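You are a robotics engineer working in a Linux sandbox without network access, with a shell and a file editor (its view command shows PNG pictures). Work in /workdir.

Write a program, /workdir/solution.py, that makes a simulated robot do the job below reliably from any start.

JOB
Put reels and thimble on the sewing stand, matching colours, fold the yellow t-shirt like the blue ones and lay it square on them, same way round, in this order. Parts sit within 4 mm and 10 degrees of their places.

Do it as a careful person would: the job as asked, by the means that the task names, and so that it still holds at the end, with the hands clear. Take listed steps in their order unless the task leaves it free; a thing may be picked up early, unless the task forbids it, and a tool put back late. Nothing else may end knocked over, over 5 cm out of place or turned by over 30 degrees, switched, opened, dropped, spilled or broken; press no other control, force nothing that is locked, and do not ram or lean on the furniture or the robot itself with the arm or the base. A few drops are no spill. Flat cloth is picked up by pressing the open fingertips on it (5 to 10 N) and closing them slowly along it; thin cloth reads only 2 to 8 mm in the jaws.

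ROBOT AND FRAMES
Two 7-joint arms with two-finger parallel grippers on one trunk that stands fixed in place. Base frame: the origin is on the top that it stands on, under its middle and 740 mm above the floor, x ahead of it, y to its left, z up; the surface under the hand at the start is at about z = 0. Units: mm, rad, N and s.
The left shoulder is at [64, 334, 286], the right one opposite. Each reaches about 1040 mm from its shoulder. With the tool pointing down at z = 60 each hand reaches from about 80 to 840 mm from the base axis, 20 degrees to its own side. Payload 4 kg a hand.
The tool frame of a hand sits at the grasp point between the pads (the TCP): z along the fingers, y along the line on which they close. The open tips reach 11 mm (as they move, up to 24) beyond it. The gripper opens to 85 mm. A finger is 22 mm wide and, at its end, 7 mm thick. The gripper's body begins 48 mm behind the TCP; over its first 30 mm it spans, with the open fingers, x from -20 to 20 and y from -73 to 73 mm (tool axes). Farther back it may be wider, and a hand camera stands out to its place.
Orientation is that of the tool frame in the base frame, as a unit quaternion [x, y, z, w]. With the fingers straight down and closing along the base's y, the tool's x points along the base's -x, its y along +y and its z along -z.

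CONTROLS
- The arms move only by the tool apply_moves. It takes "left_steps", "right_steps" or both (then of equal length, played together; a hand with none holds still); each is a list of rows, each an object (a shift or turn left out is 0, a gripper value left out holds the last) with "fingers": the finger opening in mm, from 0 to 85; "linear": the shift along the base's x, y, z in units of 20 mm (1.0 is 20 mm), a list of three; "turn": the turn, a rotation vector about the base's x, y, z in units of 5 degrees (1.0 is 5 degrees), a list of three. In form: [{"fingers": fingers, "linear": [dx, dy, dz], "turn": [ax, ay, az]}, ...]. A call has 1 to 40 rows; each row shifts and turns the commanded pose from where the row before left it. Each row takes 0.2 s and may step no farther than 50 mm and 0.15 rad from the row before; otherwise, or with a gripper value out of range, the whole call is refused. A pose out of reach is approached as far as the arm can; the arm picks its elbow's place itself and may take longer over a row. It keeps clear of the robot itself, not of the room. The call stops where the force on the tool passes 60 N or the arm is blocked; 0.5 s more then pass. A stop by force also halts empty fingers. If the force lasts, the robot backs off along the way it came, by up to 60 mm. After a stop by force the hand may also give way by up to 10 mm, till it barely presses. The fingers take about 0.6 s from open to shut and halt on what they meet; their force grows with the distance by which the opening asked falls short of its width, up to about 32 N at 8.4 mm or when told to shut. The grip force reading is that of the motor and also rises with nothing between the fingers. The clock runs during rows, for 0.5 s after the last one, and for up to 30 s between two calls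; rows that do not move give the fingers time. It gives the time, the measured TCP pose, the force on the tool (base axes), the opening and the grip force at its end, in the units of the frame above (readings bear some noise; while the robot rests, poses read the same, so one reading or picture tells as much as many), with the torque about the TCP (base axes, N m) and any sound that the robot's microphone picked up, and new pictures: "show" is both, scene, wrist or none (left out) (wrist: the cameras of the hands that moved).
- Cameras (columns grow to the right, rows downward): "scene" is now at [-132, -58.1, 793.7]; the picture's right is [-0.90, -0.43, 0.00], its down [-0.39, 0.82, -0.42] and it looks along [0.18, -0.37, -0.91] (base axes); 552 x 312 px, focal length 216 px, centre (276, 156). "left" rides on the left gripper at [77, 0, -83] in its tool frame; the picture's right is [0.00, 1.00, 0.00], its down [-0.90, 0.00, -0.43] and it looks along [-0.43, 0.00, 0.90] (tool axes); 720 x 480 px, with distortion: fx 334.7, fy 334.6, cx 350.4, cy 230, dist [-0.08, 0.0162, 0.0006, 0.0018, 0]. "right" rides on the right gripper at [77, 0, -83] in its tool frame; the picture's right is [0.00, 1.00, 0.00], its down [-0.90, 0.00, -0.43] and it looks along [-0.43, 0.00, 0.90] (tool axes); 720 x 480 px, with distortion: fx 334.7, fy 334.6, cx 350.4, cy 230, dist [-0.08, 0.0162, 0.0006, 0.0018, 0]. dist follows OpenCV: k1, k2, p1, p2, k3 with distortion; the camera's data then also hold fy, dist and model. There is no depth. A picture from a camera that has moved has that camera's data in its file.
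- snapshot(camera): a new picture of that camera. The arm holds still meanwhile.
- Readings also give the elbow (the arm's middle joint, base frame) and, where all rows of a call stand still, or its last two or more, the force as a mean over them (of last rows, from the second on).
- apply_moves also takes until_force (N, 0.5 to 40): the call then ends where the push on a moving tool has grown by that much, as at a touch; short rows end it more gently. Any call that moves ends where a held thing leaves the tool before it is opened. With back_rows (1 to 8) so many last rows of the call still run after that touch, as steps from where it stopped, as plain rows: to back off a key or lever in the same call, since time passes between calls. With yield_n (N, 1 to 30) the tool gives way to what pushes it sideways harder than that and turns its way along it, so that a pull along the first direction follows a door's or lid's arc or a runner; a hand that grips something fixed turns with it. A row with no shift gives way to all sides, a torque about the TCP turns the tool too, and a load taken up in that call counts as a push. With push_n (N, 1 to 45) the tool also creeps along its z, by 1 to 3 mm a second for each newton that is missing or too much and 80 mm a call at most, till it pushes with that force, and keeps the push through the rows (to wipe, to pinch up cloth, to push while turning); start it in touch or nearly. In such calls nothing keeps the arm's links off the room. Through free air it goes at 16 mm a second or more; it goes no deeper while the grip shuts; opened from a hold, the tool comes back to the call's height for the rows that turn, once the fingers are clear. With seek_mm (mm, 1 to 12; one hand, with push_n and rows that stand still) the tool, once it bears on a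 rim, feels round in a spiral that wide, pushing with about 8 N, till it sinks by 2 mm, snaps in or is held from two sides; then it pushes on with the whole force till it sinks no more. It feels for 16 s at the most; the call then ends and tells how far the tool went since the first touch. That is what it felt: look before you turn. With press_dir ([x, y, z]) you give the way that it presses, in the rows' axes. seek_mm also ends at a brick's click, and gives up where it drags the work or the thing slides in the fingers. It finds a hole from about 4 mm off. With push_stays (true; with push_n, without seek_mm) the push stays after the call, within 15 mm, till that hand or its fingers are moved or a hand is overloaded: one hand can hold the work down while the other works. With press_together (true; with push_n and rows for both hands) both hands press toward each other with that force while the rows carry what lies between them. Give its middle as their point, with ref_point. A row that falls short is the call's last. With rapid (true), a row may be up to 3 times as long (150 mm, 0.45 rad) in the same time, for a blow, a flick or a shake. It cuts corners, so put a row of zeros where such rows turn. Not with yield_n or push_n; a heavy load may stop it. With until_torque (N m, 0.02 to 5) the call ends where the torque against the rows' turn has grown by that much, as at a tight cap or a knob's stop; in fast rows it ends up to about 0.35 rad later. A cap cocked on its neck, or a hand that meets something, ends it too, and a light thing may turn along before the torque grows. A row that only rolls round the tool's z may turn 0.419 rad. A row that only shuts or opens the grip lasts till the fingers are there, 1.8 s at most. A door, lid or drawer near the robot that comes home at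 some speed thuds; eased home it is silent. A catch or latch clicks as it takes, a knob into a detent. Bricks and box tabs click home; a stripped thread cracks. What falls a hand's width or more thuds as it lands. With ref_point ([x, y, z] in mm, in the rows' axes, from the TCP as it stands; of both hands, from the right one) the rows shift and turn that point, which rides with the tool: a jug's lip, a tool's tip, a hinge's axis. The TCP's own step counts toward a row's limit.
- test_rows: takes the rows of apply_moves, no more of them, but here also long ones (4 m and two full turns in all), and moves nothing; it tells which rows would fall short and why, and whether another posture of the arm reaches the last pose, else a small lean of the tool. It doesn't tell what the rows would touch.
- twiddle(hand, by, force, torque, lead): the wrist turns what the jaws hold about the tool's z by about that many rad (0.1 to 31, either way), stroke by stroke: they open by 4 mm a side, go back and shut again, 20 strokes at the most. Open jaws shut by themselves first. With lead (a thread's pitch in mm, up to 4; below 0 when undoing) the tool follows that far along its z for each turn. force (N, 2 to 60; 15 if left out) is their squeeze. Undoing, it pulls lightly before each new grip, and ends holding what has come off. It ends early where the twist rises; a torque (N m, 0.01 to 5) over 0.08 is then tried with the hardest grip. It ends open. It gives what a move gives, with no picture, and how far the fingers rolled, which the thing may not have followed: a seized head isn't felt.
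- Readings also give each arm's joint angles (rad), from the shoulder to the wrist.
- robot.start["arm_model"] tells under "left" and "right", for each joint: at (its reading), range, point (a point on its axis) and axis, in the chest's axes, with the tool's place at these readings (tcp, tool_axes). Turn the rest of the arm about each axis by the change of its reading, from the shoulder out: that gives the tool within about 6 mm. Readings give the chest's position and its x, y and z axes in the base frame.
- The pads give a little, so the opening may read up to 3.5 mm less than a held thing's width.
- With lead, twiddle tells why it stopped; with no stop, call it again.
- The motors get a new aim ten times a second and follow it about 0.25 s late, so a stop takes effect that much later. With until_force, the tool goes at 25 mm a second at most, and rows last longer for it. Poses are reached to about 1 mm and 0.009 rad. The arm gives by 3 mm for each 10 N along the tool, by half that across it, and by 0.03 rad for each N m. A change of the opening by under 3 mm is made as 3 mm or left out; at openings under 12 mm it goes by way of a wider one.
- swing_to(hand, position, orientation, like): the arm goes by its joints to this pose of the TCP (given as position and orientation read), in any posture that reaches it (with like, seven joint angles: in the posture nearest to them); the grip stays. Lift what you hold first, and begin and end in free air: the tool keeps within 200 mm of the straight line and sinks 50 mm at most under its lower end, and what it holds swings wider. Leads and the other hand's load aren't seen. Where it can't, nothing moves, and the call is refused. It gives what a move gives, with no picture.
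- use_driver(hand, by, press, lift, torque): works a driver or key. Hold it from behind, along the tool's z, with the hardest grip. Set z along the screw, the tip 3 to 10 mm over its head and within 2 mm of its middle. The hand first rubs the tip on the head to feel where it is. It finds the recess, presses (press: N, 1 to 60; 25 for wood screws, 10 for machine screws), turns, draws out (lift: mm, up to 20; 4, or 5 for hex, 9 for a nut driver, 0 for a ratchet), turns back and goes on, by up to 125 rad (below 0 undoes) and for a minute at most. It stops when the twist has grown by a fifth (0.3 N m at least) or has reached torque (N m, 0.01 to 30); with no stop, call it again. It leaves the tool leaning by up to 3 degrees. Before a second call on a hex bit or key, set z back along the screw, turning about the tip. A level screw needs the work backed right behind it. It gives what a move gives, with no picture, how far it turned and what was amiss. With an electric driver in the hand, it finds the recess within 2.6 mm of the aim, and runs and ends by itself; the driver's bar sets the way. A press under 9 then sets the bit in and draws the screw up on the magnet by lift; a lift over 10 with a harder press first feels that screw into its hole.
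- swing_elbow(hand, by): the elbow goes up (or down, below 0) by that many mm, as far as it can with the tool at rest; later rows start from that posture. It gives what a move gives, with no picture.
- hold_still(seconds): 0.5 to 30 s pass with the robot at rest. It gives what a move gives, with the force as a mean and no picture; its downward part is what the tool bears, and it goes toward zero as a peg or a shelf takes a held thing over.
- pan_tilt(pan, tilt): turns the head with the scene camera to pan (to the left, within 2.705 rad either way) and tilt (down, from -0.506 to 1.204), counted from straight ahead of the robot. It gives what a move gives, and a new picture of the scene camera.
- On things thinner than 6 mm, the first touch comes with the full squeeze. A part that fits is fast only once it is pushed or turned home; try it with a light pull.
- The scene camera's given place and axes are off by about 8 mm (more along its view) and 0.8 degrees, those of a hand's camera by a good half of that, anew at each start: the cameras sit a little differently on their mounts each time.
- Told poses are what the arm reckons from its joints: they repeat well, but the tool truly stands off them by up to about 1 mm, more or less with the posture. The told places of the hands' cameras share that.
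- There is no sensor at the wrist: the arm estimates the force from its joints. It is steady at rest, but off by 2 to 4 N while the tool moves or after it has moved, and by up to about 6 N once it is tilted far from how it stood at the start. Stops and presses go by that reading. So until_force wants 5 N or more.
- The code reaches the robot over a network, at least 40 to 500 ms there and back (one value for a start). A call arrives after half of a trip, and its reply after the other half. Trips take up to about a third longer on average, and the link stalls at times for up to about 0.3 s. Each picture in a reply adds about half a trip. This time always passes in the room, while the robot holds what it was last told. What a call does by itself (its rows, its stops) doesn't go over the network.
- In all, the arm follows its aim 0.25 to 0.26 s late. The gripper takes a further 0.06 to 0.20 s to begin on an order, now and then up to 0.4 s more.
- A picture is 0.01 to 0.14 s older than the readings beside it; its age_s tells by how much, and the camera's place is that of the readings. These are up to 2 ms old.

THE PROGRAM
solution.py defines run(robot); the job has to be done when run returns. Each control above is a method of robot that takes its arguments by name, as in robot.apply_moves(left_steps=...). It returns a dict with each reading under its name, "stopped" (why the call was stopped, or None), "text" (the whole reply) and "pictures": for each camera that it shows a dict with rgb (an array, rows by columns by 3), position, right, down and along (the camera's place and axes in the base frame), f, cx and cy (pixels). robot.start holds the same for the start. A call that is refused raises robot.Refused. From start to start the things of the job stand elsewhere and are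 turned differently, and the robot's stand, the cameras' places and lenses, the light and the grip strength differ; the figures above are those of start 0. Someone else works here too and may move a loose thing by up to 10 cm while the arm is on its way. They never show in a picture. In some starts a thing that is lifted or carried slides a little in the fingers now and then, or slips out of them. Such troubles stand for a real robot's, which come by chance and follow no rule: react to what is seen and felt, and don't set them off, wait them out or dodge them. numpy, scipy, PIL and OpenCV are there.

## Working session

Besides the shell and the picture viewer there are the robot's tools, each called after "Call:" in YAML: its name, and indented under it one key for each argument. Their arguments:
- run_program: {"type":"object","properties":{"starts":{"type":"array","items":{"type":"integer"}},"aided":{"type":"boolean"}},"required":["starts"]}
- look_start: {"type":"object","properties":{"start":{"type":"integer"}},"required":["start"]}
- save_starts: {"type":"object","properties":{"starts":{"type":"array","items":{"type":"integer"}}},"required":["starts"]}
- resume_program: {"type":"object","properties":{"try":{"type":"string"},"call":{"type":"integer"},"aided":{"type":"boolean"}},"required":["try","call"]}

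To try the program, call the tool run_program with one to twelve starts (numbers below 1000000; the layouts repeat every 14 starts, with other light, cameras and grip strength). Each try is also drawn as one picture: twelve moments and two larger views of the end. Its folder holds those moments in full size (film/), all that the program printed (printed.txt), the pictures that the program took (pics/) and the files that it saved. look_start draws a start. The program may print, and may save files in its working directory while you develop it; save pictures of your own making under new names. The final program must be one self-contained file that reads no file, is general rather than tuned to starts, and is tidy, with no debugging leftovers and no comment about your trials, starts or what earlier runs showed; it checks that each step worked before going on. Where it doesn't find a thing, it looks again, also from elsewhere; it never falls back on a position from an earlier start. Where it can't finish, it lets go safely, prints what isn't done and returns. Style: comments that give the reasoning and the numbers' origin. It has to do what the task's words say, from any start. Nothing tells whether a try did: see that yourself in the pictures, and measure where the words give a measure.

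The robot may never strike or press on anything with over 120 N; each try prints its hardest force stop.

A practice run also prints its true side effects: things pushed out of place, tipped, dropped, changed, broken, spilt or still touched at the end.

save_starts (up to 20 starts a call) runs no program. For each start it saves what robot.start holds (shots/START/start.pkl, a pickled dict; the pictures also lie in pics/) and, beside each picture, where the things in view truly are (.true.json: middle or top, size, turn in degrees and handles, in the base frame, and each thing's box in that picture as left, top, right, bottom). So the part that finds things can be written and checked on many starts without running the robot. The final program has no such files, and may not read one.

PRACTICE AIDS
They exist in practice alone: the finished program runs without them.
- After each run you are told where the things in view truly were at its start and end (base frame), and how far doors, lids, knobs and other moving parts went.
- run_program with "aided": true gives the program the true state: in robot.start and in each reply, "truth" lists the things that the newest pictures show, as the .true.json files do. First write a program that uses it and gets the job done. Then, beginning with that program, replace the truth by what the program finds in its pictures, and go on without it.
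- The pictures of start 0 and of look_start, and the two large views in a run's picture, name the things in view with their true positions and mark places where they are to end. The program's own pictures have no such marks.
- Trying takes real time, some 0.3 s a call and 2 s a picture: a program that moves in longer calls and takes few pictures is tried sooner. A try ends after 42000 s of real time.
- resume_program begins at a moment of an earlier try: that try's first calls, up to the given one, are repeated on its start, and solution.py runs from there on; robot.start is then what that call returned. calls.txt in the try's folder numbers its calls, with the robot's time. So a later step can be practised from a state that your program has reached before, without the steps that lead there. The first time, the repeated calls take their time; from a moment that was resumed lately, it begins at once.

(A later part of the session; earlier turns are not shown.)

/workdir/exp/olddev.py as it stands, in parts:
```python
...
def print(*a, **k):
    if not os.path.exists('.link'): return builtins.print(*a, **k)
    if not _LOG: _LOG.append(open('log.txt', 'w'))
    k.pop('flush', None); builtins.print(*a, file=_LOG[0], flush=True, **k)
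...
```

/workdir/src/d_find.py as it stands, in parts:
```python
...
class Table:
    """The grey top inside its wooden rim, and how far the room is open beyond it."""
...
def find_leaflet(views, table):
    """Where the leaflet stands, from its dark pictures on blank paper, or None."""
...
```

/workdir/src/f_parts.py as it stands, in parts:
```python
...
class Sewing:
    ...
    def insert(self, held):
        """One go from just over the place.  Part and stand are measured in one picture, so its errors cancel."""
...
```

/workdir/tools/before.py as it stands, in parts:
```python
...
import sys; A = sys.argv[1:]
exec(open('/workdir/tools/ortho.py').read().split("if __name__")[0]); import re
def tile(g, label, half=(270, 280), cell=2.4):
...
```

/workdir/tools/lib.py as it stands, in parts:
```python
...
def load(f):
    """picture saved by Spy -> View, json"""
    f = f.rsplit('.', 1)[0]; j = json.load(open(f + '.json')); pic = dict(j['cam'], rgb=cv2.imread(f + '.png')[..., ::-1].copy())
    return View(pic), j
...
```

```bash
cd /workdir && cl() { sed -e "s/\['hardest.*//" -e 's/, the commanded.*//' | cut -c1-200; }; sed -n 340,366p runs/025_start35/log.txt | grep -v " pic " | cl; echo ...; sed -n 394,403p runs/025_start35/log.txt | grep -v " pic " | cl; echo ...; sed -n 433,442p runs/025_start35/log.txt | grep -v " pic "| cl; echo; sed -n 223,235p runs/025_start33/log.txt | cl; echo; sed -n 108,118p runs/025_start64/log.txt | cl
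```

```text
   COLLAR [239.8 421.9  61.6] 0.52 0.000;
   HEM [464.2 320.6  87. ] 0.48 76648.0
#218 make_way 9 t646 +4.2 r3 r:[490,-198,380] w85.2 F[0.5,1.1,2.8] q[0.5,0.3,0.4,1.2,-0.1,1.6,0.1]  
#219 approach 15 t650 +4.4 r3 l:[455,324,178] w30.1 F[-0.1,-0.7,-0.5] q[-0.5,0.5,-0.7,1.9,0.5,1.0,1.1]  
#220 raise_elbow:swing_elbow 0 t652 +1.8 r1 l:[455,323,177] w30.1 F[-2.0,-0.3,-0.7] q[-0.1,0.4,-0.3,1.9,0.2,0.9,1.3]  ['left hand out of reach, approached as far as the arm can: row 1']
#221 pinch 4 t653 +1.3 r1 l:[456,320,57] w30.1 F[-1.3,1.1,1.3] q[0.1,0.6,-0.1,2.0,0.5,0.6,1.0]  
#222 pinch 12 t656 +3.4 r31 l:[456,320,36] w2.8 F[-1.4,0.3,0.2] q[0.1,0.7,-0.1,2.0,0.5,0.6,0.9]  
   STAGE spread 4556 
#223 trail 5 t659 +2.4 r27 l:[456,320,260] w2.8 F[-0.5,0.2,-2.6] q[-0.0,0.3,-0.3,1.7,0.3,1.2,1.2]  
#224 trail 13 t663 +3.9 r41 l:[490,36,347] w2.8 F[-1.0,1.1,-0.9] q[0.6,0.5,-0.1,1.0,0.0,1.6,-0.6] r:[516,-205,258] w85.2 F[0.3,1.2,2.1] q[0.6,0.4,0.5,1.5,-0.2,1.3,-0.1]  
#225 trail 22 t669 +5.8 r53 l:[490,267,187] w2.8 F[0.2,-0.3,-1.5] q[0.1,0.4,-0.0,1.7,0.0,1.0,-0.1] r:[541,-124,237] w85.2 F[0.0,0.2,1.7] q[0.6,0.6,0.4,1.3,-0.2,1.3,-0.2]  
#226 pinch 6 t670 +1.9 r21 r:[496,-40,58] w30.4 F[-0.5,0.6,1.7] q[0.8,0.8,0.3,1.6,-0.3,0.8,-0.3]  
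#227 pinch 12 t674 +3.4 r40 r:[495,-40,34] w1.6 F[-0.2,1.1,0.6] q[0.8,0.8,0.4,1.6,-0.4,0.8,-0.3]  
#228 spread 8 t677 +2.9 r32 l:[490,145,347] w2.8 F[0.3,-0.3,-1.2] q[0.4,0.4,-0.0,1.3,0.0,1.5,-0.4] r:[490,-151,347] w1.6 F[-0.2,0.6,2.8] q[0.7,0.4,0.5,1.3,-0.2,1.5,-0.2]  
#229 stretch 34 t682 +5.1 r50 l:[490,224,347] w2.8 F[-0.9,-1.3,0.1] q[0.2,0.3,-0.0,1.4,-0.0,1.5,-0.2] r:[490,-230,346] w1.6 F[0.7,3.3,1.9] q[0.6,0.3,0.5,1.4,-0.2,1.5,-0.1] stopped in row 23 (right han
   LENGTH 453
   SITE [22.9 10.1 14.2  4.8 10.9 21.4 26.5 23.6 10.9 14.   6.4  9.9 16.6 27.6 24.4 12.  15.5  6.   7.8 15.  27.9] 4.9 [120.5 306.5  25.    0.  214.6   0.    0. ]
#230 lay 9 t686 +4.4 r38 l:[500,523,372] w2.8 F[-0.9,-2.6,-1.9] q[-0.3,0.4,0.1,1.1,-0.1,1.6,0.5] r:[501,91,372] w1.6 F[0.4,1.6,2.5] q[0.8,0.8,0.4,0.4,-0.3,1.9,-0.7]  
   SHIRT [[501, 598, 242], [534, 440, 245], [512, 91, 347], [450, 373, 1]] [497, 177, 134] 0.19 362.0
#232 lay 20 t689 +2.7 r27 l:[360,525,241] w2.8 F[-0.6,-0.9,-1.8] q[-0.4,0.2,0.2,1.9,-0.0,1.0,0.6] r:[344,93,212] w1.6 F[-0.7,2.2,-0.5] q[1.2,0.6,0.4,1.4,-0.2,1.2,-0.8] stopped in row 10 (left hand): t
   TROUBLE stopped in row 10 (left hand): the force on the tool passed its limit at 92 N (the readings are from after the stop); the commanded pose is now the measured one
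#233 put_down 1 t691 +1.9 r17 r:[346,91,215] w29.4 F[0.1,0.7,0.8] q[1.2,0.6,0.4,1.4,-0.2,1.2,-0.8]  ['stops so far: 1, the hardest at 92 N']
#234 persist 16 t695 +3.9 r39 l:[491,116,70] w2.8 F[-0.7,0.5,1.2] q[0.4,0.7,-0.1,1.7,0.1,0.8,-0.5] r:[491,-124,299] w29.4 F[-0.6,1.5,2.4] q[0.7,0.4,0.5,1.4,-0.2,1.4,-0.3]  ['stops so far: 1, the harde
#235 let_go 1 t696 +1.1 r14 l:[491,116,70] w29.4 F[-0.7,0.1,0.6] q[0.4,0.7,-0.1,1.7,0.1,0.8,-0.5] r:[491,-124,299] w29.4 F[-0.5,1.5,2.3] q[0.7,0.4,0.5,1.4,-0.2,1.4,-0.3]  ['stops so far: 1, the hardes
...
#252 pinch 12 t746 +3.3 r38 l:[475,132,34] w2.5 F[0.0,-0.5,-0.3] q[0.4,0.7,-0.0,1.8,0.0,0.6,-0.5]  ['stops so far: 1, the hardest at 92 N']
#253 spread 8 t749 +3.2 r26 l:[492,194,347] w2.5 F[-1.0,0.0,-2.7] q[0.3,0.3,-0.1,1.3,0.0,1.5,-0.3] r:[489,-202,346] w3.1 F[0.1,0.9,1.5] q[0.5,0.3,0.4,1.3,-0.1,1.5,-0.2]  ['stops so far: 1, the hardest
#254 stretch 21 t754 +4.8 r42 l:[491,268,348] w2.5 F[0.6,-3.4,-1.5] q[0.1,0.3,-0.0,1.4,0.0,1.5,-0.1] r:[489,-276,346] w3.7 F[1.3,3.8,1.5] q[0.4,0.3,0.4,1.4,-0.1,1.5,0.0] stopped in row 21 (right hand)
   LENGTH 544
   SITE [48.9 22.  22.   5.  14.3 28.2 46.7 47.3 21.6 19.3  6.  10.8 21.2 41.1 47.2 21.8 19.9  5.6  8.  18.3 39.4] 5.1 [120.5 306.5  25.    0.  260.1   0.    0. ]
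#255 lay 9 t758 +4.5 r43 l:[501,567,371] w2.5 F[-0.7,-2.3,0.8] q[-0.4,0.5,0.1,1.1,-0.0,1.6,0.5] r:[500,45,372] w3.1 F[0.4,2.0,2.3] q[0.8,0.7,0.3,0.6,-0.2,1.8,-0.6]  ['stops so far: 1, the hardest at 9
   SHIRT [[500, 567, 361], [481, 349, 161], [471, 43, 350], [541, 411, 68]] [507, 170, 164] 0.2 368.0
#257 lay 20 t762 +3.6 r34 l:[256,575,171] w2.5 F[-7.2,-7.2,22.1] q[-0.6,0.2,0.2,2.1,0.1,0.9,0.7] r:[249,48,139] w3.1 F[0.0,2.9,2.3] q[1.3,0.5,0.2,1.8,-0.1,0.8,-1.0] stopped in row 15 (left hand): the 
   TROUBLE stopped in row 15 (left hand): the force on the tool passed its limit at 78 N (the readings are from after the stop); the commanded pose is now the measured one
...
#276 pinch 12 t814 +4.2 r36 l:[510,134,34] w1.9 F[-0.1,-0.5,-0.6] q[0.3,0.8,-0.1,1.7,0.1,0.7,-0.4]  ['stops so far: 2, the hardest at 92 N']
#277 spread 8 t817 +2.3 r22 l:[491,195,348] w1.9 F[-0.6,-1.1,0.5] q[0.2,0.3,-0.1,1.3,0.0,1.5,-0.3] r:[490,-202,347] w3.1 F[-0.3,-0.6,0.6] q[0.5,0.3,0.4,1.3,-0.1,1.5,-0.2]  ['stops so far: 2, the harde
#278 stretch 21 t821 +4.5 r41 l:[491,262,347] w1.9 F[0.0,-2.5,-1.3] q[0.1,0.3,-0.1,1.4,0.0,1.5,-0.2] r:[491,-268,347] w3.1 F[0.2,3.4,2.0] q[0.4,0.3,0.4,1.4,-0.1,1.5,-0.0] stopped in row 19 (right hand
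   LENGTH 529
   SITE [44.1 19.8 20.8  4.8 12.4 27.1 44.1 43.1 19.3 18.2  5.9  9.9 19.7 38.6 42.1 19.9 18.7  5.7  7.8 17.3 36.5] 4.8 [120.5 306.5  25.    0.  252.7   0.    0. ]
#279 lay 9 t826 +4.5 r43 l:[500,561,372] w1.9 F[0.1,-3.2,-2.8] q[-0.4,0.4,0.1,1.1,-0.0,1.6,0.5] r:[500,53,372] w3.1 F[0.5,0.8,2.5] q[0.8,0.7,0.3,0.6,-0.2,1.9,-0.6]  ['stops so far: 2, the hardest at 9
   SHIRT [[503, 555, 335], [485, 347, 164], [503, 50, 319], [526, 365, 72]] [538, 135, 190] 0.18 363.0
#281 lay 21 t830 +4.4 r46 l:[175,559,82] w1.9 F[-1.2,-3.1,-0.4] q[-1.0,0.4,0.2,2.4,-0.1,0.5,1.2] r:[171,53,80] w3.1 F[-1.6,2.2,1.9] q[1.4,0.5,0.2,2.0,-0.2,0.6,-1.1] stopped in row 18 (left hand): the 
   TROUBLE stopped in row 18 (left hand): the arm was blocked (hand on something outside); the commanded pose is now the measured one

#154 pinch 9 t439 +2.8 r2 l:[119,456,55] w30.0 F[-0.1,1.4,1.7] q[-0.3,0.7,0.7,2.5,-0.3,0.6,-2.3] r:[372,60,58] w29.6 F[1.4,-0.8,1.6] q[0.7,0.8,-0.2,1.6,0.2,0.8,-0.5]  
#155 pinch 12 t447 +8.1 r103 l:[120,456,37] w2.4 F[0.5,2.1,2.2] q[-0.4,0.7,0.7,2.5,-0.4,0.6,-2.3] r:[372,61,34] w3.2 F[-0.5,-2.1,-0.7] q[0.8,0.8,-0.2,1.6,0.2,0.7,-0.5]  
#156 raise_elbow:swing_elbow 0 t449 +2.1 r22 l:[120,457,37] w2.4 F[0.0,1.0,2.6] q[-0.6,0.7,0.4,2.4,-0.1,0.5,-2.6]  ['left hand out of reach, approached as far as the arm can: row 1', 'hardest press of
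#157 flatten 12 t453 +3.5 r39 l:[199,392,360] w2.4 F[0.2,3.7,1.0] q[-0.9,0.2,0.3,2.0,-0.4,2.0,-2.3] r:[410,-24,368] w3.2 F[0.3,-1.5,-0.5] q[0.6,0.4,-0.3,1.2,0.1,1.6,-0.3]  
#158 flatten 11 t456 +3.2 r33 l:[247,234,340] w2.0 F[0.9,2.7,3.0] q[-0.2,0.2,-0.1,1.8,-0.4,1.8,-2.9] r:[246,-229,344] w2.8 F[0.8,-0.8,-1.5] q[0.4,0.2,-0.1,1.7,0.0,1.9,-0.5]  
#159 stretch 13 t459 +3.3 r34 l:[247,271,341] w2.4 F[0.3,-2.1,3.3] q[-0.3,0.2,-0.1,1.8,-0.3,1.8,-2.8] r:[246,-266,344] w2.4 F[0.2,4.8,-1.0] q[0.3,0.2,-0.1,1.7,0.1,1.8,-0.4] stopped in row 12 (left han
   LENGTH 533
   SITE [17.2 14.2 13.7  9.7  9.1 12.8 16.8 19.  15.3 12.4 10.4 11.3 14.9 18.8] 9.9 [117.5 216.5  25.    0.  254.6   0.    0. ]
#160 lay 10 t463 +4.1 r40 l:[497,472,371] w2.4 F[-0.9,-4.2,0.1] q[-0.3,0.4,0.0,1.2,-0.0,1.6,-2.8] r:[497,-39,372] w2.4 F[0.0,2.4,0.0] q[0.5,0.5,-0.1,0.9,0.1,1.7,-0.6]  
#161 pic v046_scene_hang
   SHIRT [[476, 21, 61], [489, 310, 47], [516, 472, 355], [508, -34, 338]] [546, 214, 291] 0.21 360.0
#162 lay 20 t469 +5.3 r50 l:[138,476,65] w2.0 F[1.7,-0.4,7.6] q[-1.0,0.5,0.2,2.4,-0.2,0.6,-1.8] r:[138,-35,57] w2.4 F[0.6,1.4,0.5] q[1.2,0.5,-0.1,2.3,0.2,0.4,-1.5] stopped in row 20 (left hand): the f
   TROUBLE stopped in row 20 (left hand): the force on the tool passed its limit at 64 N (the readings are from after the stop); the commanded pose is now the measured one

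#81 trail 20 t192 +5.0 r120 l:[254,-54,188] w10.1 F[-1.1,-0.8,-1.3] q[1.1,0.4,0.0,1.8,-0.0,1.0,-1.1] r:[307,-446,237] w85.3 F[0.2,-0.7,1.2] q[-1.0,0.3,-0.7,1.9,0.1,1.3,0.2]  
#81 pic v024_right_trail
#81 pic v025_left_trail
#82 pinch 13 t197 +5.3 r125 r:[160,-157,55] w30.0 F[0.5,-0.7,0.9] q[1.5,0.6,-0.1,2.4,0.7,0.7,-3.0]  
#83 pinch 12 t201 +3.5 r91 r:[159,-156,37] w2.7 F[-0.4,0.1,-1.1] q[1.8,0.7,0.3,2.4,0.5,0.5,-2.8]  
   STAGE spread 814 
#84 trail 5 t203 +1.8 r42 r:[159,-157,260] w2.7 F[0.3,-0.6,-1.0] q[2.3,0.2,0.6,2.1,0.4,1.4,-2.4]  
#85 trail 13 t206 +3.5 r79 l:[271,-95,230] w10.1 F[-1.4,1.9,-2.1] q[1.0,0.4,-0.1,1.6,-0.2,1.1,-0.9] r:[216,-274,310] w2.7 F[0.1,2.1,-0.2] q[1.9,-0.1,0.7,2.1,0.4,1.6,-1.4]  
#86 trail 13 t209 +3.3 r72 l:[278,-126,258] w10.1 F[-1.3,1.1,-2.4] q[1.1,0.5,0.0,1.4,-0.0,1.3,-1.1] r:[263,-366,344] w2.7 F[-0.1,1.1,0.2] q[2.0,-0.6,1.6,1.7,0.2,1.9,-0.5]  
#87 raise_elbow:swing_elbow 0 t212 +2.9 r60 r:[263,-366,344] w2.7 F[0.2,1.0,0.8] q[2.4,-0.3,2.5,1.7,0.1,1.9,0.1]  ['right hand out of reach, approached as far as the arm can: row 1']
   TROUBLE the right elbow went up on the far side of its shoulder
```

```bash
cd /workdir && ls runs/025_start35/ | grep -v json | tr '\n' ' ' | cut -c1-2500; ls runs/025_start35/film; cat runs/025_start35/printed.txt | cut -c1-600; ls runs/ | grep -v start | tail -5; sed -n 362p runs/025_start35/log.txt | cut -c150-700; sed -n 441p runs/025_start35/log.txt | cut -c150-700; sed -n 234p runs/025_start33/log.txt | cut -c150-700
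```

```text
calls.txt film film.png log.txt pics printed.txt solution.py v001_scene_explore.png v002_scene_explore.png v003_scene_explore.png v004_right_survey.png v005_left_survey.png v006_right_survey.png v007_left_survey.png v008_left_look_from.png v009_left_look_from.png v010_left_look_from.png v011_left_look_from.png v012_left_insert.png v013_left_look_from.png v014_left_insert.png v015_left_look_from.png v016_left_insert.png v017_left_look_from.png v018_left_insert.png v019_left_look_from.png v020_left_look_from.png v021_left_look_from.png v022_left_look_from.png v023_left_look_from.png v024_left_look_from.png v025_left_look_from.png v026_left_look_from.png v027_left_insert.png v028_left_look_from.png v029_right_look_from.png v030_right_heap.png v031_left_heap.png v032_right_trail.png v033_left_trail.png v034_right_trail.png v035_left_trail.png v036_scene_hang.png v037_scene_laid.png v038_right_spread.png v039_left_spread.png v040_right_trail.png v041_left_trail.png v042_scene_hang.png v043_scene_laid.png v044_right_spread.png v045_left_spread.png v046_right_trail.png v047_left_trail.png v048_scene_hang.png v049_scene_laid.png v050_right_spread.png v051_left_spread.png v052_scene_hang.png v053_scene_laid.png v054_right_flatten.png v055_left_flatten.png v056_scene_hang.png v057_scene_laid.png v058_right_halve.png v059_left_halve.png v060_right_trail.png v061_left_trail.png v062_scene_hang.png v063_scene_laid.png v064_right_spread.png v065_left_spread.png v066_right_spread.png v067_left_spread.png v068_right_trail.png v069_left_trail.png v070_scene_hang.png v071_right_after.png v072_left_after.png v073_right_after.png v074_left_after.png v075_right_trail.png v076_left_trail.png v077_right_trail.png v078_left_trail.png v079_scene_hang.png v080_right_after.png v081_left_after.png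 v082_right_after.png v083_left_after.png v084_right_trail.png v085_left_trail.png v086_right_trail.png v087_left_trail.png v088_scene_hang.png v089_right_after.png v090_left_after.png v091_right_after.png v092_left_after.png v093_right_trail.png v094_left_trail.png v095_right_trail.png v096_left_trail.png v097_scene_hang.png v098_scene_laid.png v099_right_spread.png v100_left_spread.png v101_right_trail.png v102_left_trail.png v103_scene_hang.png v104_scene_laid.png v105_right_spread.png v106_left_spread.png v107_right_trail.png v108_left_trail.png v109_scene_hang.png v110_scene_laid.png v111_right_spread.png v112_left_spread.png v113_right_spread.png v114_left_spread.png v115_scene_hang.pn
00_0s.png
01_40s.png
02_87s.png
03_189s.png
04_315s.png
05_431s.png
06_553s.png
07_625s.png
08_723s.png
09_905s.png
10_1009s.png
11_1107s.png
2 1107 8493 [] gr7 sp17 sp29 fl38 sp41 fl48 ha58 sp66 sp76 !stopped in row 10 (left hand): the force gr83 sp90 !stopped in row 15 (left hand): the force gr97 sp102 !stopped in row 18 (left hand): the arm w gr109 sp113 sp119 fl125 sp127 fl132 ha139 TimeUp
1.4,-0.2,1.2,-0.8] stopped in row 10 (left hand): the force on the tool passed its limit at 92 N (the readings are from after the stop) ['stops so far: 1, the hardest at 92 N']
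,-0.2,0.6,-1.1] stopped in row 18 (left hand): the arm was blocked (hand on something outside) ['the left wrist leant on something, up to 19 N', 'stops so far: 3, the hardest at 92 N']
,0.2,0.4,-1.5] stopped in row 20 (left hand): the force on the tool passed its limit at 64 N (the readings are from after the stop) ['hardest press of base, trunk or arm so far: 120 N', 'stops so far: 2, the hardest at 64 N']
```

```bash
cd /workdir && python3 -c "
import cv2, numpy as np
d='runs/025_start35/'
a=[cv2.imread(d+'film/'+f) for f in ('00_0s.png','07_625s.png','08_723s.png','11_1107s.png')]
print(a[0].shape)
a=[cv2.resize(x,(780,int(780*x.shape[0]/x.shape[1]))) for x in a]
cv2.imwrite('pics/m.png',np.vstack([np.hstack(a[:2]),np.hstack(a[2:])]))
"; cat src/e_scene.py
```

```text
(400, 640, 3)


# ---------------------------------------------------------------- the survey

YAWS = np.arange(16) * np.pi / 8
DOWN = tool_axes(-UP, X)
CAMERA = vec(77, 0, -83)    # a hand camera's place in its tool frame


def leaning(yaw, lean=0.0):
    """Fingers down with the camera toward `yaw`; a lean swings the fingers to the camera's side and lifts it."""
    return turn(UP, yaw) @ turn(Y, -lean) @ DOWN


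def viewpoint(spot, R, angle, distance, fingers=None):
    """The hand's place from which its camera sees a spot this far off the fingers' direction."""
    return Key(spot - R @ (CAMERA + distance * vec(-np.sin(angle), 0, np.cos(angle))), R, fingers)


def grip_cost(body, hand, key):
    """How awkward a grip is for the arm, and for the open fingers between other things."""
    q, cost = body.posture(hand, key, rounds=6)
    cost += 2 * sum(norm(p - key.p) < 60 for p in body.missed[hand])
    pads = key.p + np.outer((0.5, -0.5), (key.fingers + 8) * key.R[:, 1])
    return cost + 0.01 * q[6] ** 2 + 0.005 * (np.maximum(22 - body.room.gap(pads), 0) ** 2).sum()


class Scene:
    """The robot with what it knows of the top and the larger things on it."""

    def __init__(self, robot):
        self.body = Body(robot)
        self.eyes = Eyes(self.body)
        self.table, self.cloth = None, {}

    def explore(self):
        """Finds the top with the head alone, so that the hands know where they may go to look closer."""
        room = self.body.room
        sweep = [self.eyes.view("scene", self.body.call("pan_tilt", pan=pan, tilt=1.15)["pictures"]["scene"])
                 for pan in (-1.1, 1.1, 0)]
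        self.table = Table(sweep)
        room.low, room.high = self.table.walls
        views = self.survey()
        self.table = Table(sweep + views)
        room.low, room.high = self.table.walls
        leaflet = find_leaflet(sweep + views, self.table)
        if leaflet is not None:
            # Its print shows a stand and reels, so it is masked in every picture.
            self.eyes.leaflet = placed(LEAFLET_BULK, leaflet)
            rows = ((25, 30, 75), (75, 35, 170), (150, 50, 270))  # from the foot: distance, radius, height
            room.things["leaflet"] = [(*placed((along, back, 0), leaflet)[:2], radius, height)
                                      for back, radius, height in rows for along in range(-180, 181, 45)]
            for view in views:
                view.cover(self.eyes.leaflet)
        self.note_cloth(views)
        return views

    def survey(self, variant=0):
        """Pictures of the whole top from four places along it; each variant looks from other sides."""
        (_, right), (front, left) = self.table.edges
        x = np.clip(front - 110, 330, 400) - (0, 50, 50, -60)[variant % 4]
        stations = np.linspace(left - 190, right + 190, 4)
        views = []
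        for ys in (stations[1::2], stations[::2]):
            yaw = (0, 1.1, -1.1, 0)[variant % 4]
            lean = 0.45 - np.arctan2(x + CAMERA[0] - self.table.middle[0], 500) if yaw == 0 else 0.15
            reply = self.body.move({h: Key(vec(x, y, 420), leaning(yaw, lean), 85) for h, y in zip(HANDS, ys)},
                                   show="wrist")
            views += [self.eyes.view(h, reply["pictures"][h]) for h in HANDS]
        return views

    def note_cloth(self, views):
        """Tells the planner where the shirts lie."""
        plan = Plan(views, self.table.middle, np.ptp(self.table.edges, axis=0) / 2, cell=6.0, z=20.0)
        for name, kind, height in (("pile", BLUE, 45), ("shirt", YELLOW, 65)):
            patch = plan.patch(plan.kinds == kind)
            if patch.any():
                rim = plan.contour(patch)[::4]
                self.cloth[name] = rim.mean(0)
                self.body.room.things[name] = [(*(p + 12 * unit(rim.mean(0) - p))[:2], 15, height) for p in rim]

    def open_spot(self, hand, near):
        """A place on the bare top, in easy reach of a hand and not far from a point."""
        spots = self.table.spots(20)
        free = np.minimum(self.body.room.gap(spots), self.table.inside(spots) + 30)
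        stretch = np.abs(norm(spots - at(self.body.arm[hand].shoulder)) - 420)
        return spots[np.argmin(0.3 * stretch + 0.05 * norm(spots - near) - np.minimum(free, 110))]

    def look_from(self, hand, *keys):
        return self.eyes.view(hand, self.body.travel(hand, *keys, show="wrist")["pictures"][hand])

    def look_at(self, spot, slant, distance, sides=YAWS, aims=(0.45, 0.15)):
        """A picture of a spot, `slant` rad off the vertical, from as near to one of some sides as an arm can."""
        options = []
        for hand in sorted(HANDS, key=lambda h: norm(self.body.arm[h].shoulder - spot)):
            if not options or cheapest(options)[0] > 0.6:
                for yaw in sides[0] + YAWS[::2]:
                    for R, angle in zip((leaning(yaw, aims[0] - slant), leaning(yaw + np.pi, aims[1] + slant)), aims):
                        # Where the hand has to lean, it is placed anew so that the spot stays in the picture.
                        q, cost = self.body.posture(hand, viewpoint(spot, R, angle, distance), rounds=8)
                        key = viewpoint(spot, self.body.arm[hand].pose(q)[1], angle, distance, 85)
                        cost += grip_cost(self.body, hand, key) + 0.5 * np.abs(wrap(yaw - vec(*sides))).min() ** 2
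                        options.append((cost + 0.02 * norm(turn_between(self.body.axes(hand), R)), hand, key))
        _, hand, key = cheapest(options)
        self.body.make_way(hand, [key])
        return self.look_from(hand, key)

    def overlook(self, spot):
        """A picture from each hand; together they show 48 by 100 cm about a spot, clear of the fingers."""
        keys = {h: viewpoint(at(spot) + SIDE[h] * 140 * Y, DOWN, 0.33, 490, 85) for h in HANDS}
        reply = self.body.move(keys, show="wrist")
        return [self.eyes.view(h, reply["pictures"][h]) for h in HANDS]
```

View /workdir/pics/m.png

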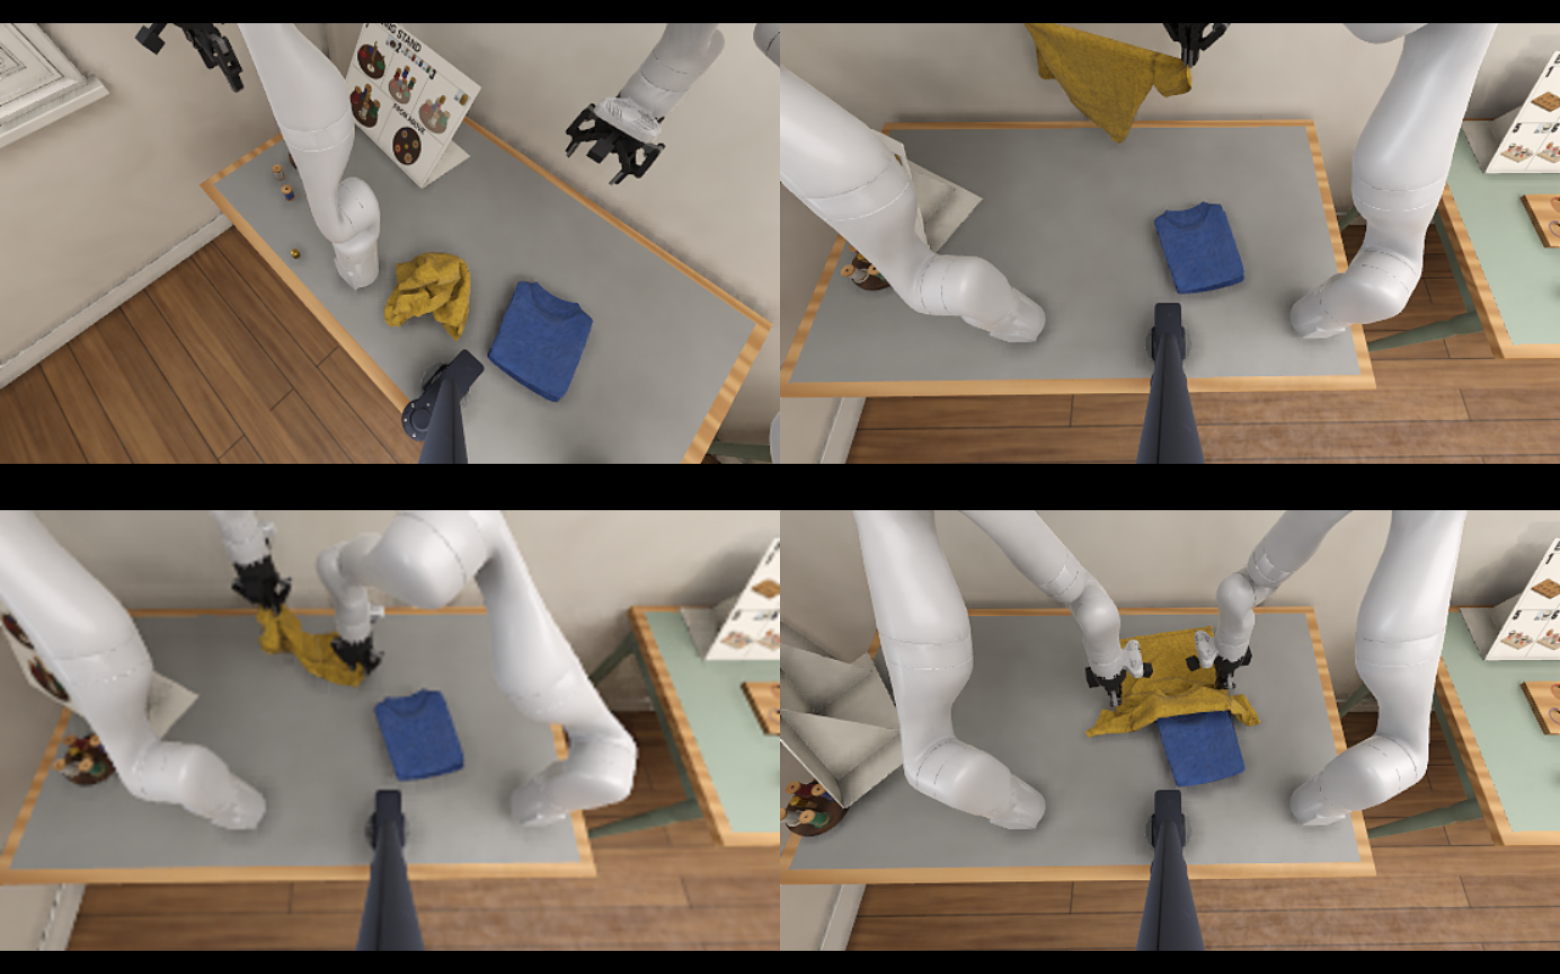

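```bash
cd /workdir && grep -n "def find_leaflet" -B14 -A36 src/d_find.py; cat tools/lib.py | head -60; ls tools; cat tools/mk.sh
```

```text
72-        return combinations(*(np.arange(a, b, spacing) for a, b in zip(low, high)), yaws)
73-
74-
75-def on_leaflet(*spots):
76-    """The leaflet is an A3 sheet that leans back by 27 degrees; spots count from the middle of its foot."""
77-    return np.array([(along, 0.45 * up, 0.89 * up) for along, up in spots])
78-
79-
80-LEAFLET_PICTURES = on_leaflet((-135, 50), (-98, 30), (-60, 50), (65, 68), (100, 35), (135, 68), (-160, 172), (-110, 172))
81-LEAFLET_PAPER = on_leaflet((-185, 40), (-175, 110), (-15, 30), (20, 30), (0, 110), (175, 30), (180, 110),
82-                           (-175, 235), (-67, 225), (68, 225), (100, 283))
83-LEAFLET_BULK = np.vstack([on_leaflet((-215, 0), (215, 0), (-215, 305), (215, 305)), [(-215, 195, 0), (215, 195, 0)]])
84-
85-
86:def find_leaflet(views, table):
87-    """Where the leaflet stands, from its dark pictures on blank paper, or None."""
88-    def score(poses):
89-        return (share(views, placed(LEAFLET_PICTURES, poses), BROWN | DARK | RED | GREEN)
90-                * share(views, placed(LEAFLET_PAPER, poses), GREY)
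91-                * (table.inside(placed(LEAFLET_BULK, poses)).min(-1) > -60))
92-
93-    poses = table.spots(28, np.arange(0, 6.28, 0.2))
94-    facing = norm(placed(-Y, poses) - table.middle) < norm(placed(Y, poses) - table.middle)
95-    poses = poses[facing]
96-    fits = [climb(score, pose, (30, 30, 0.2)) for pose in poses[np.argsort(-score(poses))[:8]]]
97-    pose, value = max(fits, key=lambda fit: fit[1])
98-    return pose if value > 0.5 else None
99-
100-
101-PILE_HEIGHT = 42.0                                  # two folded shirts
102-THREADS = {"red": RED, "green": GREEN, "blue": BLUE, "white": GREY}
103-DECK, PIN_TOP, POST_TOP = 16.0, 53.0, 62.0          # heights on the stand
104-STAND_RADIUS, SEAT_RADIUS = 63.6, 18.0
105-SEATS = ring(43.0, DECK, 4)
106-STAND_EDGES = np.concatenate([SEATS[:, None] + ring(SEAT_RADIUS, 0, 24), ring(STAND_RADIUS, DECK, 48).reshape(2, 24, 3)])
107-
108-Stand = namedtuple("Stand", "middle seats")
109-
110-
111-def find_stand(views, table, near=None):
112-    """The stand's middle and its seats by colour, or None."""
113-    deck = np.vstack([ring(20, DECK, 8), ring(59, DECK, 16)])
114-    poses = table.spots(7, near=near)
115-    scores = (share(views, placed(deck, poses), BROWN | WOOD)
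116-              - share(views, placed(ring(82, 6, 16), poses), BROWN | WOOD))
117-    if scores.max() < 0.35:
118-        return None
119-    pose = poses[scores.argmax()]
120-    view, = nearest_views(views, at(pose))
121-    poses = pose + combinations(np.arange(-12, 13, 3), np.arange(-12, 13, 3), np.arange(0, 1.57, 0.07))
122-    inside, around = ((SEATS[:, None] + ring(SEAT_RADIUS + d)).reshape(-1, 3) for d in (-2.5, 2.5))
import glob, sys
for _f in sorted(glob.glob('/workdir/src/[a-z]_*.py')): exec(compile(open(_f).read(), _f, 'exec'))
def load(f):
    """picture saved by Spy -> View, json"""
    f = f.rsplit('.', 1)[0]; j = json.load(open(f + '.json')); pic = dict(j['cam'], rgb=cv2.imread(f + '.png')[..., ::-1].copy())
    return View(pic), j
def tool(st, h): return vec(*st[h + '_position']), Rot.from_quat(st[h + '_orientation']).as_matrix()
def grid(T, cols, out='/workdir/pics/m.png'):
    H = max(t.shape[0] for t in T); W = max(t.shape[1] for t in T)
    T = [np.pad(np.uint8(np.clip(t, 0, 255)), ((0, H - t.shape[0] + 2), (0, W - t.shape[1] + 2), (0, 0))) for t in T]
    while len(T) % cols: T.append(T[0] * 0)
    cv2.imwrite(out, np.vstack([np.hstack(T[i:i + cols]) for i in range(0, len(T), cols)])[..., ::-1])
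def text(im, s, p=(3, 13), c=(255, 255, 255)):
    p = tuple(int(a) for a in p); cv2.putText(im, s, p, 0, 0.42, (0, 0, 0), 3); cv2.putText(im, s, p, 0, 0.42, c, 1); return im
before.py
cmatch.py
collars.py
crop.py
cset.py
dry.py
dryc.py
drys.py
ends.py
fake.py
hems.py
lib.py
mfix.py
mk.sh
mont.py
ortho.py
pcache.py
peek.py
pinches.py
plib.py
ptest.py
speed.py
st.sh
sub.py
tr.py
trails.py
wdraw.py
world.py
worlds.pkl
#!/bin/bash
# mk.sh exp files... : development build
cd /workdir; cat src/[a-y]_*.py src/z_dev.py "$@" > solution.py; python3 -m py_compile solution.py && echo built
```

```bash
cd /workdir && grep -n "def share" -A22 src/c_camera.py src/d_find.py | cut -d- -f3- ; grep -n "def colour_kinds\|^def kinds\|GREY" src/c_camera.py | head; cat > /tmp/lf.py <<'E'
import sys; sys.path.insert(0,'/workdir/tools')
from lib import *
import re
src=open('/workdir/src/d_find.py').read()
f=src[src.index('def find_leaflet'):src.index('PILE_HEIGHT = ')]
f=re.sub(r'return pose if value.*','return pose, value',f); exec(f)
ds=sorted(glob.glob('/workdir/runs/0[12]*_start*'), key=lambda d:(int(d.split('start')[-1])%14,d))
seen=set()
for d in ds:
    n=int(d.split('start')[-1])
    fs=sorted(glob.glob(d+'/v00[1-7]_*.json'))
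    if len(fs)<7 or 'explore' not in fs[0] or 'survey' not in fs[6] or n in seen: continue
    if sys.argv[1:] and str(n%14) not in sys.argv[1:]: continue
    seen.add(n)
    V=[load(f)[0] for f in fs]
    t=Table(V); p,v=find_leaflet(V,t)
    print(n%14,n,d[14:17],p*(1,1,57.3),round(v,2),flush=True)
E
python3 /tmp/lf.py 2>&1 | tail -70
```

```text
src/d_find.py:5:def share(views, points, allowed):
    """Which share of each set of points has an allowed kind, over the pictures that show them."""
    hits = seen = 0
    for view in views:
        kind = view.shows(view.project(points))
        hits, seen = hits + (kind & allowed > 0), seen + (kind > 0)
    return ((hits + 0.004) / (seen + 0.01)).mean(-1)  # a hidden point counts 0.4


def edge_strength(view, curves, in_hand=False):
    """Mean contrast across the edges of each trial; `curves` is trials by edges by points by 3."""
    uv = view.project(curves)
    across = unit(np.gradient(uv, axis=-2))[..., ::-1] * (-1.2, 1.2)
    step = norm(sample(view.colour, uv + across) - sample(view.colour, uv - across))
    return np.where(view.shows(uv) | in_hand, step / (step + 0.4), 0.15).mean((-1, -2))


CLEAR_EDGES = 0.34  # between a part that is there (0.38 and more) and chance edges (0.3 at most)


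def peaks(poses, scores, least, apart):
    """The best poses that score enough and lie apart."""
    found = []
6:GREY, DARK, WOOD, BROWN, RED, GREEN, BLUE, YELLOW = (1 << k for k in range(8))
10:def kinds(colour):
18:        [BLUE, RED, YELLOW, GREEN, WOOD, BROWN, DARK], GREY))
0 0 012 [ -43.5 -607.8   85.9] 0.88
0 14 021 [ -50.5 -610.4   86. ] 0.77
0 28 025 [ -45.5 -620.5   86.5] 0.82
1 15 013 [  10.1 -676.2   86.2] 0.76
1 1 014 [  20.6 -656.1   87.6] 0.87
1 29 021 [   9.  -665.3   84.8] 0.78
1 43 025 [  -1.9 -679.9   85.9] 0.8
2 16 012 [  31.8 -621.    94.8] 0.77
2 2 015 [  39.2 -603.    97.4] 0.73
2 30 015 [  40.2 -594.2   96.2] 0.8
2 44 021 [  23.9 -614.7   97.5] 0.74
3 3 012 [  21.9 -663.9   87.3] 0.75
3 17 021 [  10.5 -669.1   88. ] 0.88
3 31 025 [  30.8 -646.    88.5] 0.68
4 32 013 [  61.2 -637.8   82.2] 0.76
4 4 019 [  51.2 -642.9   80.7] 0.75
4 18 021 [  35.8 -648.5   80.6] 0.75
4 46 025 [  55.  -641.    80.9] 0.82
5 5 012 [-128.5 -193.3   84.3] 0.81
5 19 022 [-126.8 -194.8   84.4] 0.93
5 33 025 [-114.9 -181.5   86.5] 0.78
6 20 015 [  59.8 -636.2   82.3] 0.73
6 6 015 [  61.2 -624.9   80.1] 0.76
6 174 021 [  60.8 -632.4   80. ] 0.7
7 7 012 [378.8 610.8 262.3] 0.93
7 21 021 [370.8 599.6 263.7] 0.83
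7 35 025 [378.6 606.2 263.6] 0.93
8 36 012 [ -93.5 -596.5   90.8] 0.72
8 22 013 [ -97.4 -601.7   87. ] 0.76
8 8 014 [ -80.8 -594.4   88.5] 0.76
8 50 021 [ -89.2 -583.1   87.4] 0.71
8 64 025 [ -69.5 -588.4   87.7] 0.75
9 9 012 [  17.2 -662.5   89.1] 0.89
9 23 015 [  12.2 -676.2   88.6] 0.8
9 37 021 [  -1.5 -675.9   91.7] 0.77
9 51 025 [   4.2 -685.9   88.4] 0.82
10 10 012 [-127.6 -149.8   94.3] 0.83
10 38 013 [-136.2 -161.5   91.9] 0.78
10 52 025 [-135.2 -159.6   89.2] 0.82
11 39 013 [-128.2 -606.3   91.6] 0.78
11 11 019 [-121.8 -601.5   89.1] 0.77
11 25 021 [-125.5 -620.8   86.2] 0.61
11 53 025 [-137.8 -612.7   87.1] 0.72
12 54 013 [  58.2 -613.5   87.5] 0.75
12 12 018 [  67.6 -604.    84.8] 0.7
12 26 018 [  46.1 -612.1   82.8] 0.75
12 40 021 [  70.5 -616.5   84.2] 0.76
12 68 025 [  40.5 -631.6   85.8] 0.77
13 55 013 [  -5.8 -663.5   87.1] 0.74
13 13 014 [  -6.3 -657.2   87.1] 0.76
13 27 015 [ -20.8 -645.2   89.1] 0.85
13 41 015 [  -4.2 -654.4   88.8] 0.71
13 69 025 [  -9.4 -652.    89.1] 0.74
```

```bash
cd /workdir && cat /tmp/hm.py; python3 /tmp/hm.py 025 024 023 022 2>&1 | cut -c1-220 | tail -60; ls exp notes* 2>/dev/null; head -30 tools/pinches.py
```

```text
import sys; A = sys.argv[1:]
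exec(open('/workdir/tools/before.py').read().split("if __name__ ==")[0])
for run in A:
  for d in dirs(run, []):
    S = stages(d) + [('', 1e9)]; J = [(f, json.load(open(f))) for f in sorted(glob.glob(d + '/v*.json'))]; L = open(d + '/log.txt').read().split('\n')
    for (name, n), (_, m) in zip(S, S[1:]):
        if name != 'finish': continue
        pre = [j for f, j in J if j['call'] <= n][-1]['truth']['yellow t-shirt']
        hang = [j for f, j in J if n < j['call'] <= m and 'hang' in f]
        pl = [l for l in L if l[:1] == '#' and n < int(l[1:].split()[0]) <= m and ' pinch ' in l and ' l:' in l and ' r:' in l]
        if not hang or not pl: continue
        l = pl[-1]; P = [vec(*eval(x)) for x in re.findall(r'[lr]:(\[[^\]]*\])', l)]; w = re.findall(r' w([\d.]+)', l); N = vec(*pre['neck'])
        if norm(P[0] - N) > norm(P[1] - N): P = P[::-1]; w = w[::-1]
        u = unit(at(P[0] - P[1])); v = np.cross(UP, u); v *= -np.sign(v @ (N - P[0])); M = np.array([u, v, UP])
        C = sorted([M @ (vec(*p) - at(P[0])) for p in pre['own_corners'][:2]], key=lambda c: -c[1]); e = np.interp(0, [C[1][1], C[0][1]], [C[1][0], C[0][0]])
        t = hang[0]['truth']['yellow t-shirt']; z = max(p[2] for p in t['own_corners'][:2]) - hang[0]['st']['left_position'][2]
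        print(d[-11:], n, 'caught' if z > -150 else 'MISSED', w, np.int_([P[0][2], P[1][2]]), 'hem at', round(e), np.int_(C).tolist(), 'neck', np.int_(M @ (N - at(P[0]))), [x for x in re.findall(r'F(\[[^\]]*\])', l)])
025_start28 156 caught ['3.5', '3.1'] [34 34] hem at 30 [[33, 62, 8], [19, -238, 2]] neck [ 36 -84   6] ['[0.2,-0.8,0.5]', '[1.7,0.5,0.0]']
025_start28 232 caught ['7.0', '3.5'] [36 36] hem at 34 [[30, 89, 2], [41, -227, 2]] neck [ 49 -72   3] ['[-0.4,1.4,3.1]', '[0.7,1.0,0.4]']
025_start28 295 caught ['5.9', '4.3'] [35 36] hem at 20 [[27, 83, 2], [0, -200, 6]] neck [ 42 -68   5] ['[-0.1,1.0,1.0]', '[2.6,1.0,-0.6]']
025_start31 203 MISSED ['3.2', '5.2'] [34 34] hem at 21 [[20, 54, 2], [27, -240, 2]] neck [ 42 -83   3] ['[-0.8,0.9,-1.4]', '[0.2,-0.4,-0.3]']
025_start43 111 MISSED ['3.2', '4.4'] [33 34] hem at 18 [[21, 55, 2], [3, -218, 1]] neck [ 42 -80   6] ['[-0.3,0.1,-0.6]', '[-0.2,0.8,-1.4]']
025_start43 186 MISSED ['4.4', '2.4'] [35 35] hem at 17 [[16, 32, 2], [19, -262, 2]] neck [ 36 -81   8] ['[-0.2,1.0,-1.0]', '[-1.1,-0.1,-1.7]']
025_start43 270 MISSED ['3.2', '4.8'] [34 35] hem at 26 [[29, 66, 2], [12, -232, 2]] neck [ 33 -81   4] ['[-0.2,1.8,-0.2]', '[-0.2,-0.5,-1.5]']
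025_start43 366 caught ['7.6', '4.4'] [35 35] hem at 36 [[39, 74, 4], [27, -227, 2]] neck [ 42 -79   8] ['[0.5,1.3,-1.2]', '[-0.1,0.4,-2.6]']
025_start46 149 MISSED ['3.2', '5.2'] [34 34] hem at 16 [[17, 47, 2], [10, -254, 5]] neck [ 41 -83   2] ['[-1.3,0.0,-0.9]', '[-0.2,1.1,-1.5]']
025_start51 281 MISSED ['3.5', '2.9'] [34 34] hem at 37 [[39, 53, 10], [25, -247, 2]] neck [ 33 -77   8] ['[-0.2,0.5,-2.4]', '[-2.5,-1.0,-1.1]']
025_start51 351 caught ['6.1', '3.8'] [34 34] hem at 35 [[39, 76, 12], [19, -234, 2]] neck [ 33 -75   8] ['[-0.3,0.7,1.3]', '[-1.0,-0.4,-1.1]']
025_start52 167 caught ['5.7', '2.7'] [36 36] hem at 6 [[2, 26, 1], [32, -227, 2]] neck [ 60 -83   2] ['[-0.8,1.1,0.9]', '[1.0,-1.3,-1.7]']
025_start52 286 caught ['6.3', '3.1'] [36 36] hem at 25 [[29, 67, 6], [5, -250, 8]] neck [ 55 -80   2] ['[-0.2,-0.1,-0.3]', '[0.2,-3.1,-2.5]']
025_start52 370 caught ['5.7', '3.1'] [36 36] hem at 26 [[30, 101, 2], [15, -206, 3]] neck [ 41 -75   2] ['[-0.1,-0.2,-1.1]', '[1.7,2.2,-0.7]']
025_start53 352 MISSED ['3.6', '4.8'] [36 37] hem at 29 [[28, 39, 3], [30, -266, 2]] neck [ 43 -86   5] ['[-0.6,0.5,-1.0]', '[1.9,-1.0,-4.5]']
025_start64 174 MISSED ['3.1', '3.6'] [36 37] hem at 29 [[27, 77, 6], [33, -247, 2]] neck [ 44 -82   6] ['[-2.4,1.4,-2.5]', '[0.5,1.2,-0.4]']
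025_start68 129 caught ['6.1', '3.1'] [34 36] hem at 30 [[32, 99, 2], [24, -200, 2]] neck [ 47 -75   4] ['[-0.5,-0.5,-1.0]', '[-1.4,-1.4,0.3]']
025_start68 259 caught ['4.4', '3.7'] [35 35] hem at 32 [[33, 99, 2], [28, -209, 4]] neck [ 42 -78   6] ['[0.5,-0.9,-1.2]', '[-0.8,-2.9,0.0]']
025_start69 168 caught ['6.0', '4.8'] [34 34] hem at 37 [[36, 82, 12], [37, -212, 2]] neck [ 37 -81   7] ['[0.8,0.8,-0.2]', '[0.4,0.2,-2.7]']
025_start69 343 caught ['3.9', '3.7'] [34 35] hem at 31 [[33, 65, 10], [23, -251, 2]] neck [ 30 -80   7] ['[0.4,1.1,0.1]', '[-1.2,-1.0,-2.5]']
022_start25 165 caught ['4.0', '2.9'] [36 36] hem at 30 [[30, 49, 2], [30, -233, 6]] neck [ 45 -80   5] ['[-1.0,-2.6,0.5]', '[-0.2,-1.3,0.7]']
022_start44 148 caught ['4.4', '4.4'] [35 35] hem at 15 [[14, 65, 2], [19, -245, 2]] neck [ 37 -78   3] ['[0.4,-0.2,-0.1]', '[-0.6,-0.4,-0.1]']
22_start174 119 caught ['5.2', '4.1'] [34 34] hem at 4 [[-10, 76, 1], [39, -188, 2]] neck [ 37 -77   7] ['[-0.1,0.5,2.2]', '[0.0,0.7,0.2]']
exp:
c1.py
c2.py
c3.py
c4.py
c5.py
common.py
e1.py
e2.py
e3.py
e4.py
e5.py
e6.py
e7.py
e8.py
g1.py
olddev.py
r1.py
r2.py
s1.py
import sys, re, glob, collections
for run in sys.argv[1:]:
    D = collections.defaultdict(list)
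    for d in sorted(glob.glob(f'/workdir/runs/{run}_start*')):
        st = ''; L = open(d + '/log.txt').read().split('\n')
        for i, l in enumerate(L):
            if 'STAGE' in l: st = l.split()[1]
            if re.match(r'#\d+ pinch 1\d', l) and 'w' in l:
                ws = re.findall(r'([lr]):\[[^\]]*\] w(\S+)', l)
                if max(float(w) for _, w in ws) < 25: D[st].append('/'.join(w for _, w in ws) + '(' + re.search(r' r(\d+)', l)[1] + ')')
    for k, v in D.items(): print(run, k, ' '.join(v) if k not in ('spread', 'grab') else ' '.join(x.split('(')[0] for x in v))
```

```bash
cd /workdir && ls old old/*| head -60; grep -n "push_n" -r exp old --include=*.py | cut -c1-190 | head -20; grep -h -A14 "def pinch" old/src_020/h_pair.py; ls runs | sed 's/_start.*//' | uniq -c | tr '\n' ' '
```

```text
old:
src_015
src_018
src_019
src_019pre
src_020
src_021
src_022
src_023
src_024

old/src_015:
a_base.py
b_motion.py
c_camera.py
d_find.py
e_scene.py
f_parts.py
g_outline.py
h_pair.py
i_shirt.py
z_dev.py

old/src_018:
a_base.py
b_motion.py
c_camera.py
d_find.py
e_scene.py
f_parts.py
g_outline.py
h_pair.py
i_shirt.py
z_dev.py

old/src_019:
a_base.py
b_motion.py
c_camera.py
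d_find.py
e_scene.py
f_parts.py
g_outline.py
h_pair.py
i_shirt.py
z_dev.py

old/src_019pre:
a_base.py
b_motion.py
c_camera.py
d_find.py
e_scene.py
f_parts.py
g_outline.py
h_pair.py
i_shirt.py
z_dev.py

old/src_020:
old/src_022/f_parts.py:227:            body.play({hand: [{}] * 2}, push_n=9, seek_mm=4, press_dir=[0, 0, -1])
old/src_022/b_motion.py:280:                if "until_force" not in options and "push_n" not in options:
old/src_023/f_parts.py:227:            body.play({hand: [{}] * 2}, push_n=9, seek_mm=4, press_dir=[0, 0, -1])
old/src_023/b_motion.py:280:                if "until_force" not in options and "push_n" not in options:
old/src_019/f_parts.py:227:            body.play({hand: [{}] * 2}, push_n=9, seek_mm=4, press_dir=[0, 0, -1])
old/src_019/b_motion.py:277:                if "until_force" not in options and "push_n" not in options:
old/src_021/f_parts.py:227:            body.play({hand: [{}] * 2}, push_n=9, seek_mm=4, press_dir=[0, 0, -1])
old/src_021/b_motion.py:280:                if "until_force" not in options and "push_n" not in options:
old/src_024/f_parts.py:227:            body.play({hand: [{}] * 2}, push_n=9, seek_mm=4, press_dir=[0, 0, -1])
old/src_024/b_motion.py:283:                if "until_force" not in options and "push_n" not in options:
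old/src_020/f_parts.py:227:            body.play({hand: [{}] * 2}, push_n=9, seek_mm=4, press_dir=[0, 0, -1])
old/src_020/b_motion.py:280:                if "until_force" not in options and "push_n" not in options:
old/src_015/f_parts.py:227:            body.play({hand: [{}] * 2}, push_n=9, seek_mm=4, press_dir=[0, 0, -1])
old/src_015/b_motion.py:268:                if "until_force" not in options and "push_n" not in options:
old/src_018/f_parts.py:227:            body.play({hand: [{}] * 2}, push_n=9, seek_mm=4, press_dir=[0, 0, -1])
old/src_018/b_motion.py:270:                if "until_force" not in options and "push_n" not in options:
old/src_019pre/f_parts.py:227:            body.play({hand: [{}] * 2}, push_n=9, seek_mm=4, press_dir=[0, 0, -1])
old/src_019pre/b_motion.py:270:                if "until_force" not in options and "push_n" not in options:
    def pinch(self, grips):
        """Sets the open fingertips on cloth that lies at each key's height, and shuts them."""
        body = self.body
        body.move({h: [key._replace(p=key.p + z * UP) for z in (110, 40)] for h, key in grips.items()})
        rows = {}
        for h, key in grips.items():
            # The lowest corner of the shut fingers is to graze what lies under the cloth.
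            depth = body.position(h, TIP - 0.5)[2] - 11 * abs(body.axes(h)[2, 0]) - key.p[2]
            steps = [(-0.4 * depth, key.fingers)] * 2 + [(-0.1 * depth, key.fingers)] * 2 + [(0.05, key.fingers)]
            steps += [(0.05, 0)] * 5 + [(5, 0)] * 2
            rows[h] = [{"linear": [0, 0, float(rise) / 20], "fingers": fingers} for rise, fingers in steps]
        body.play(rows)
        if not all(self.holds(h) for h in grips):
            self.let_go(grips)
            raise Trouble("the fingers shut on nothing")
      1 003       1 004       4 005       8 006       4 007       6 008      12 009      12 010      12 011       8 012      12 013       8 014      12 015       1 016       1 017      12 018      12 019      12 020      12 021      12 022       6 023      12 024      12 025 
```

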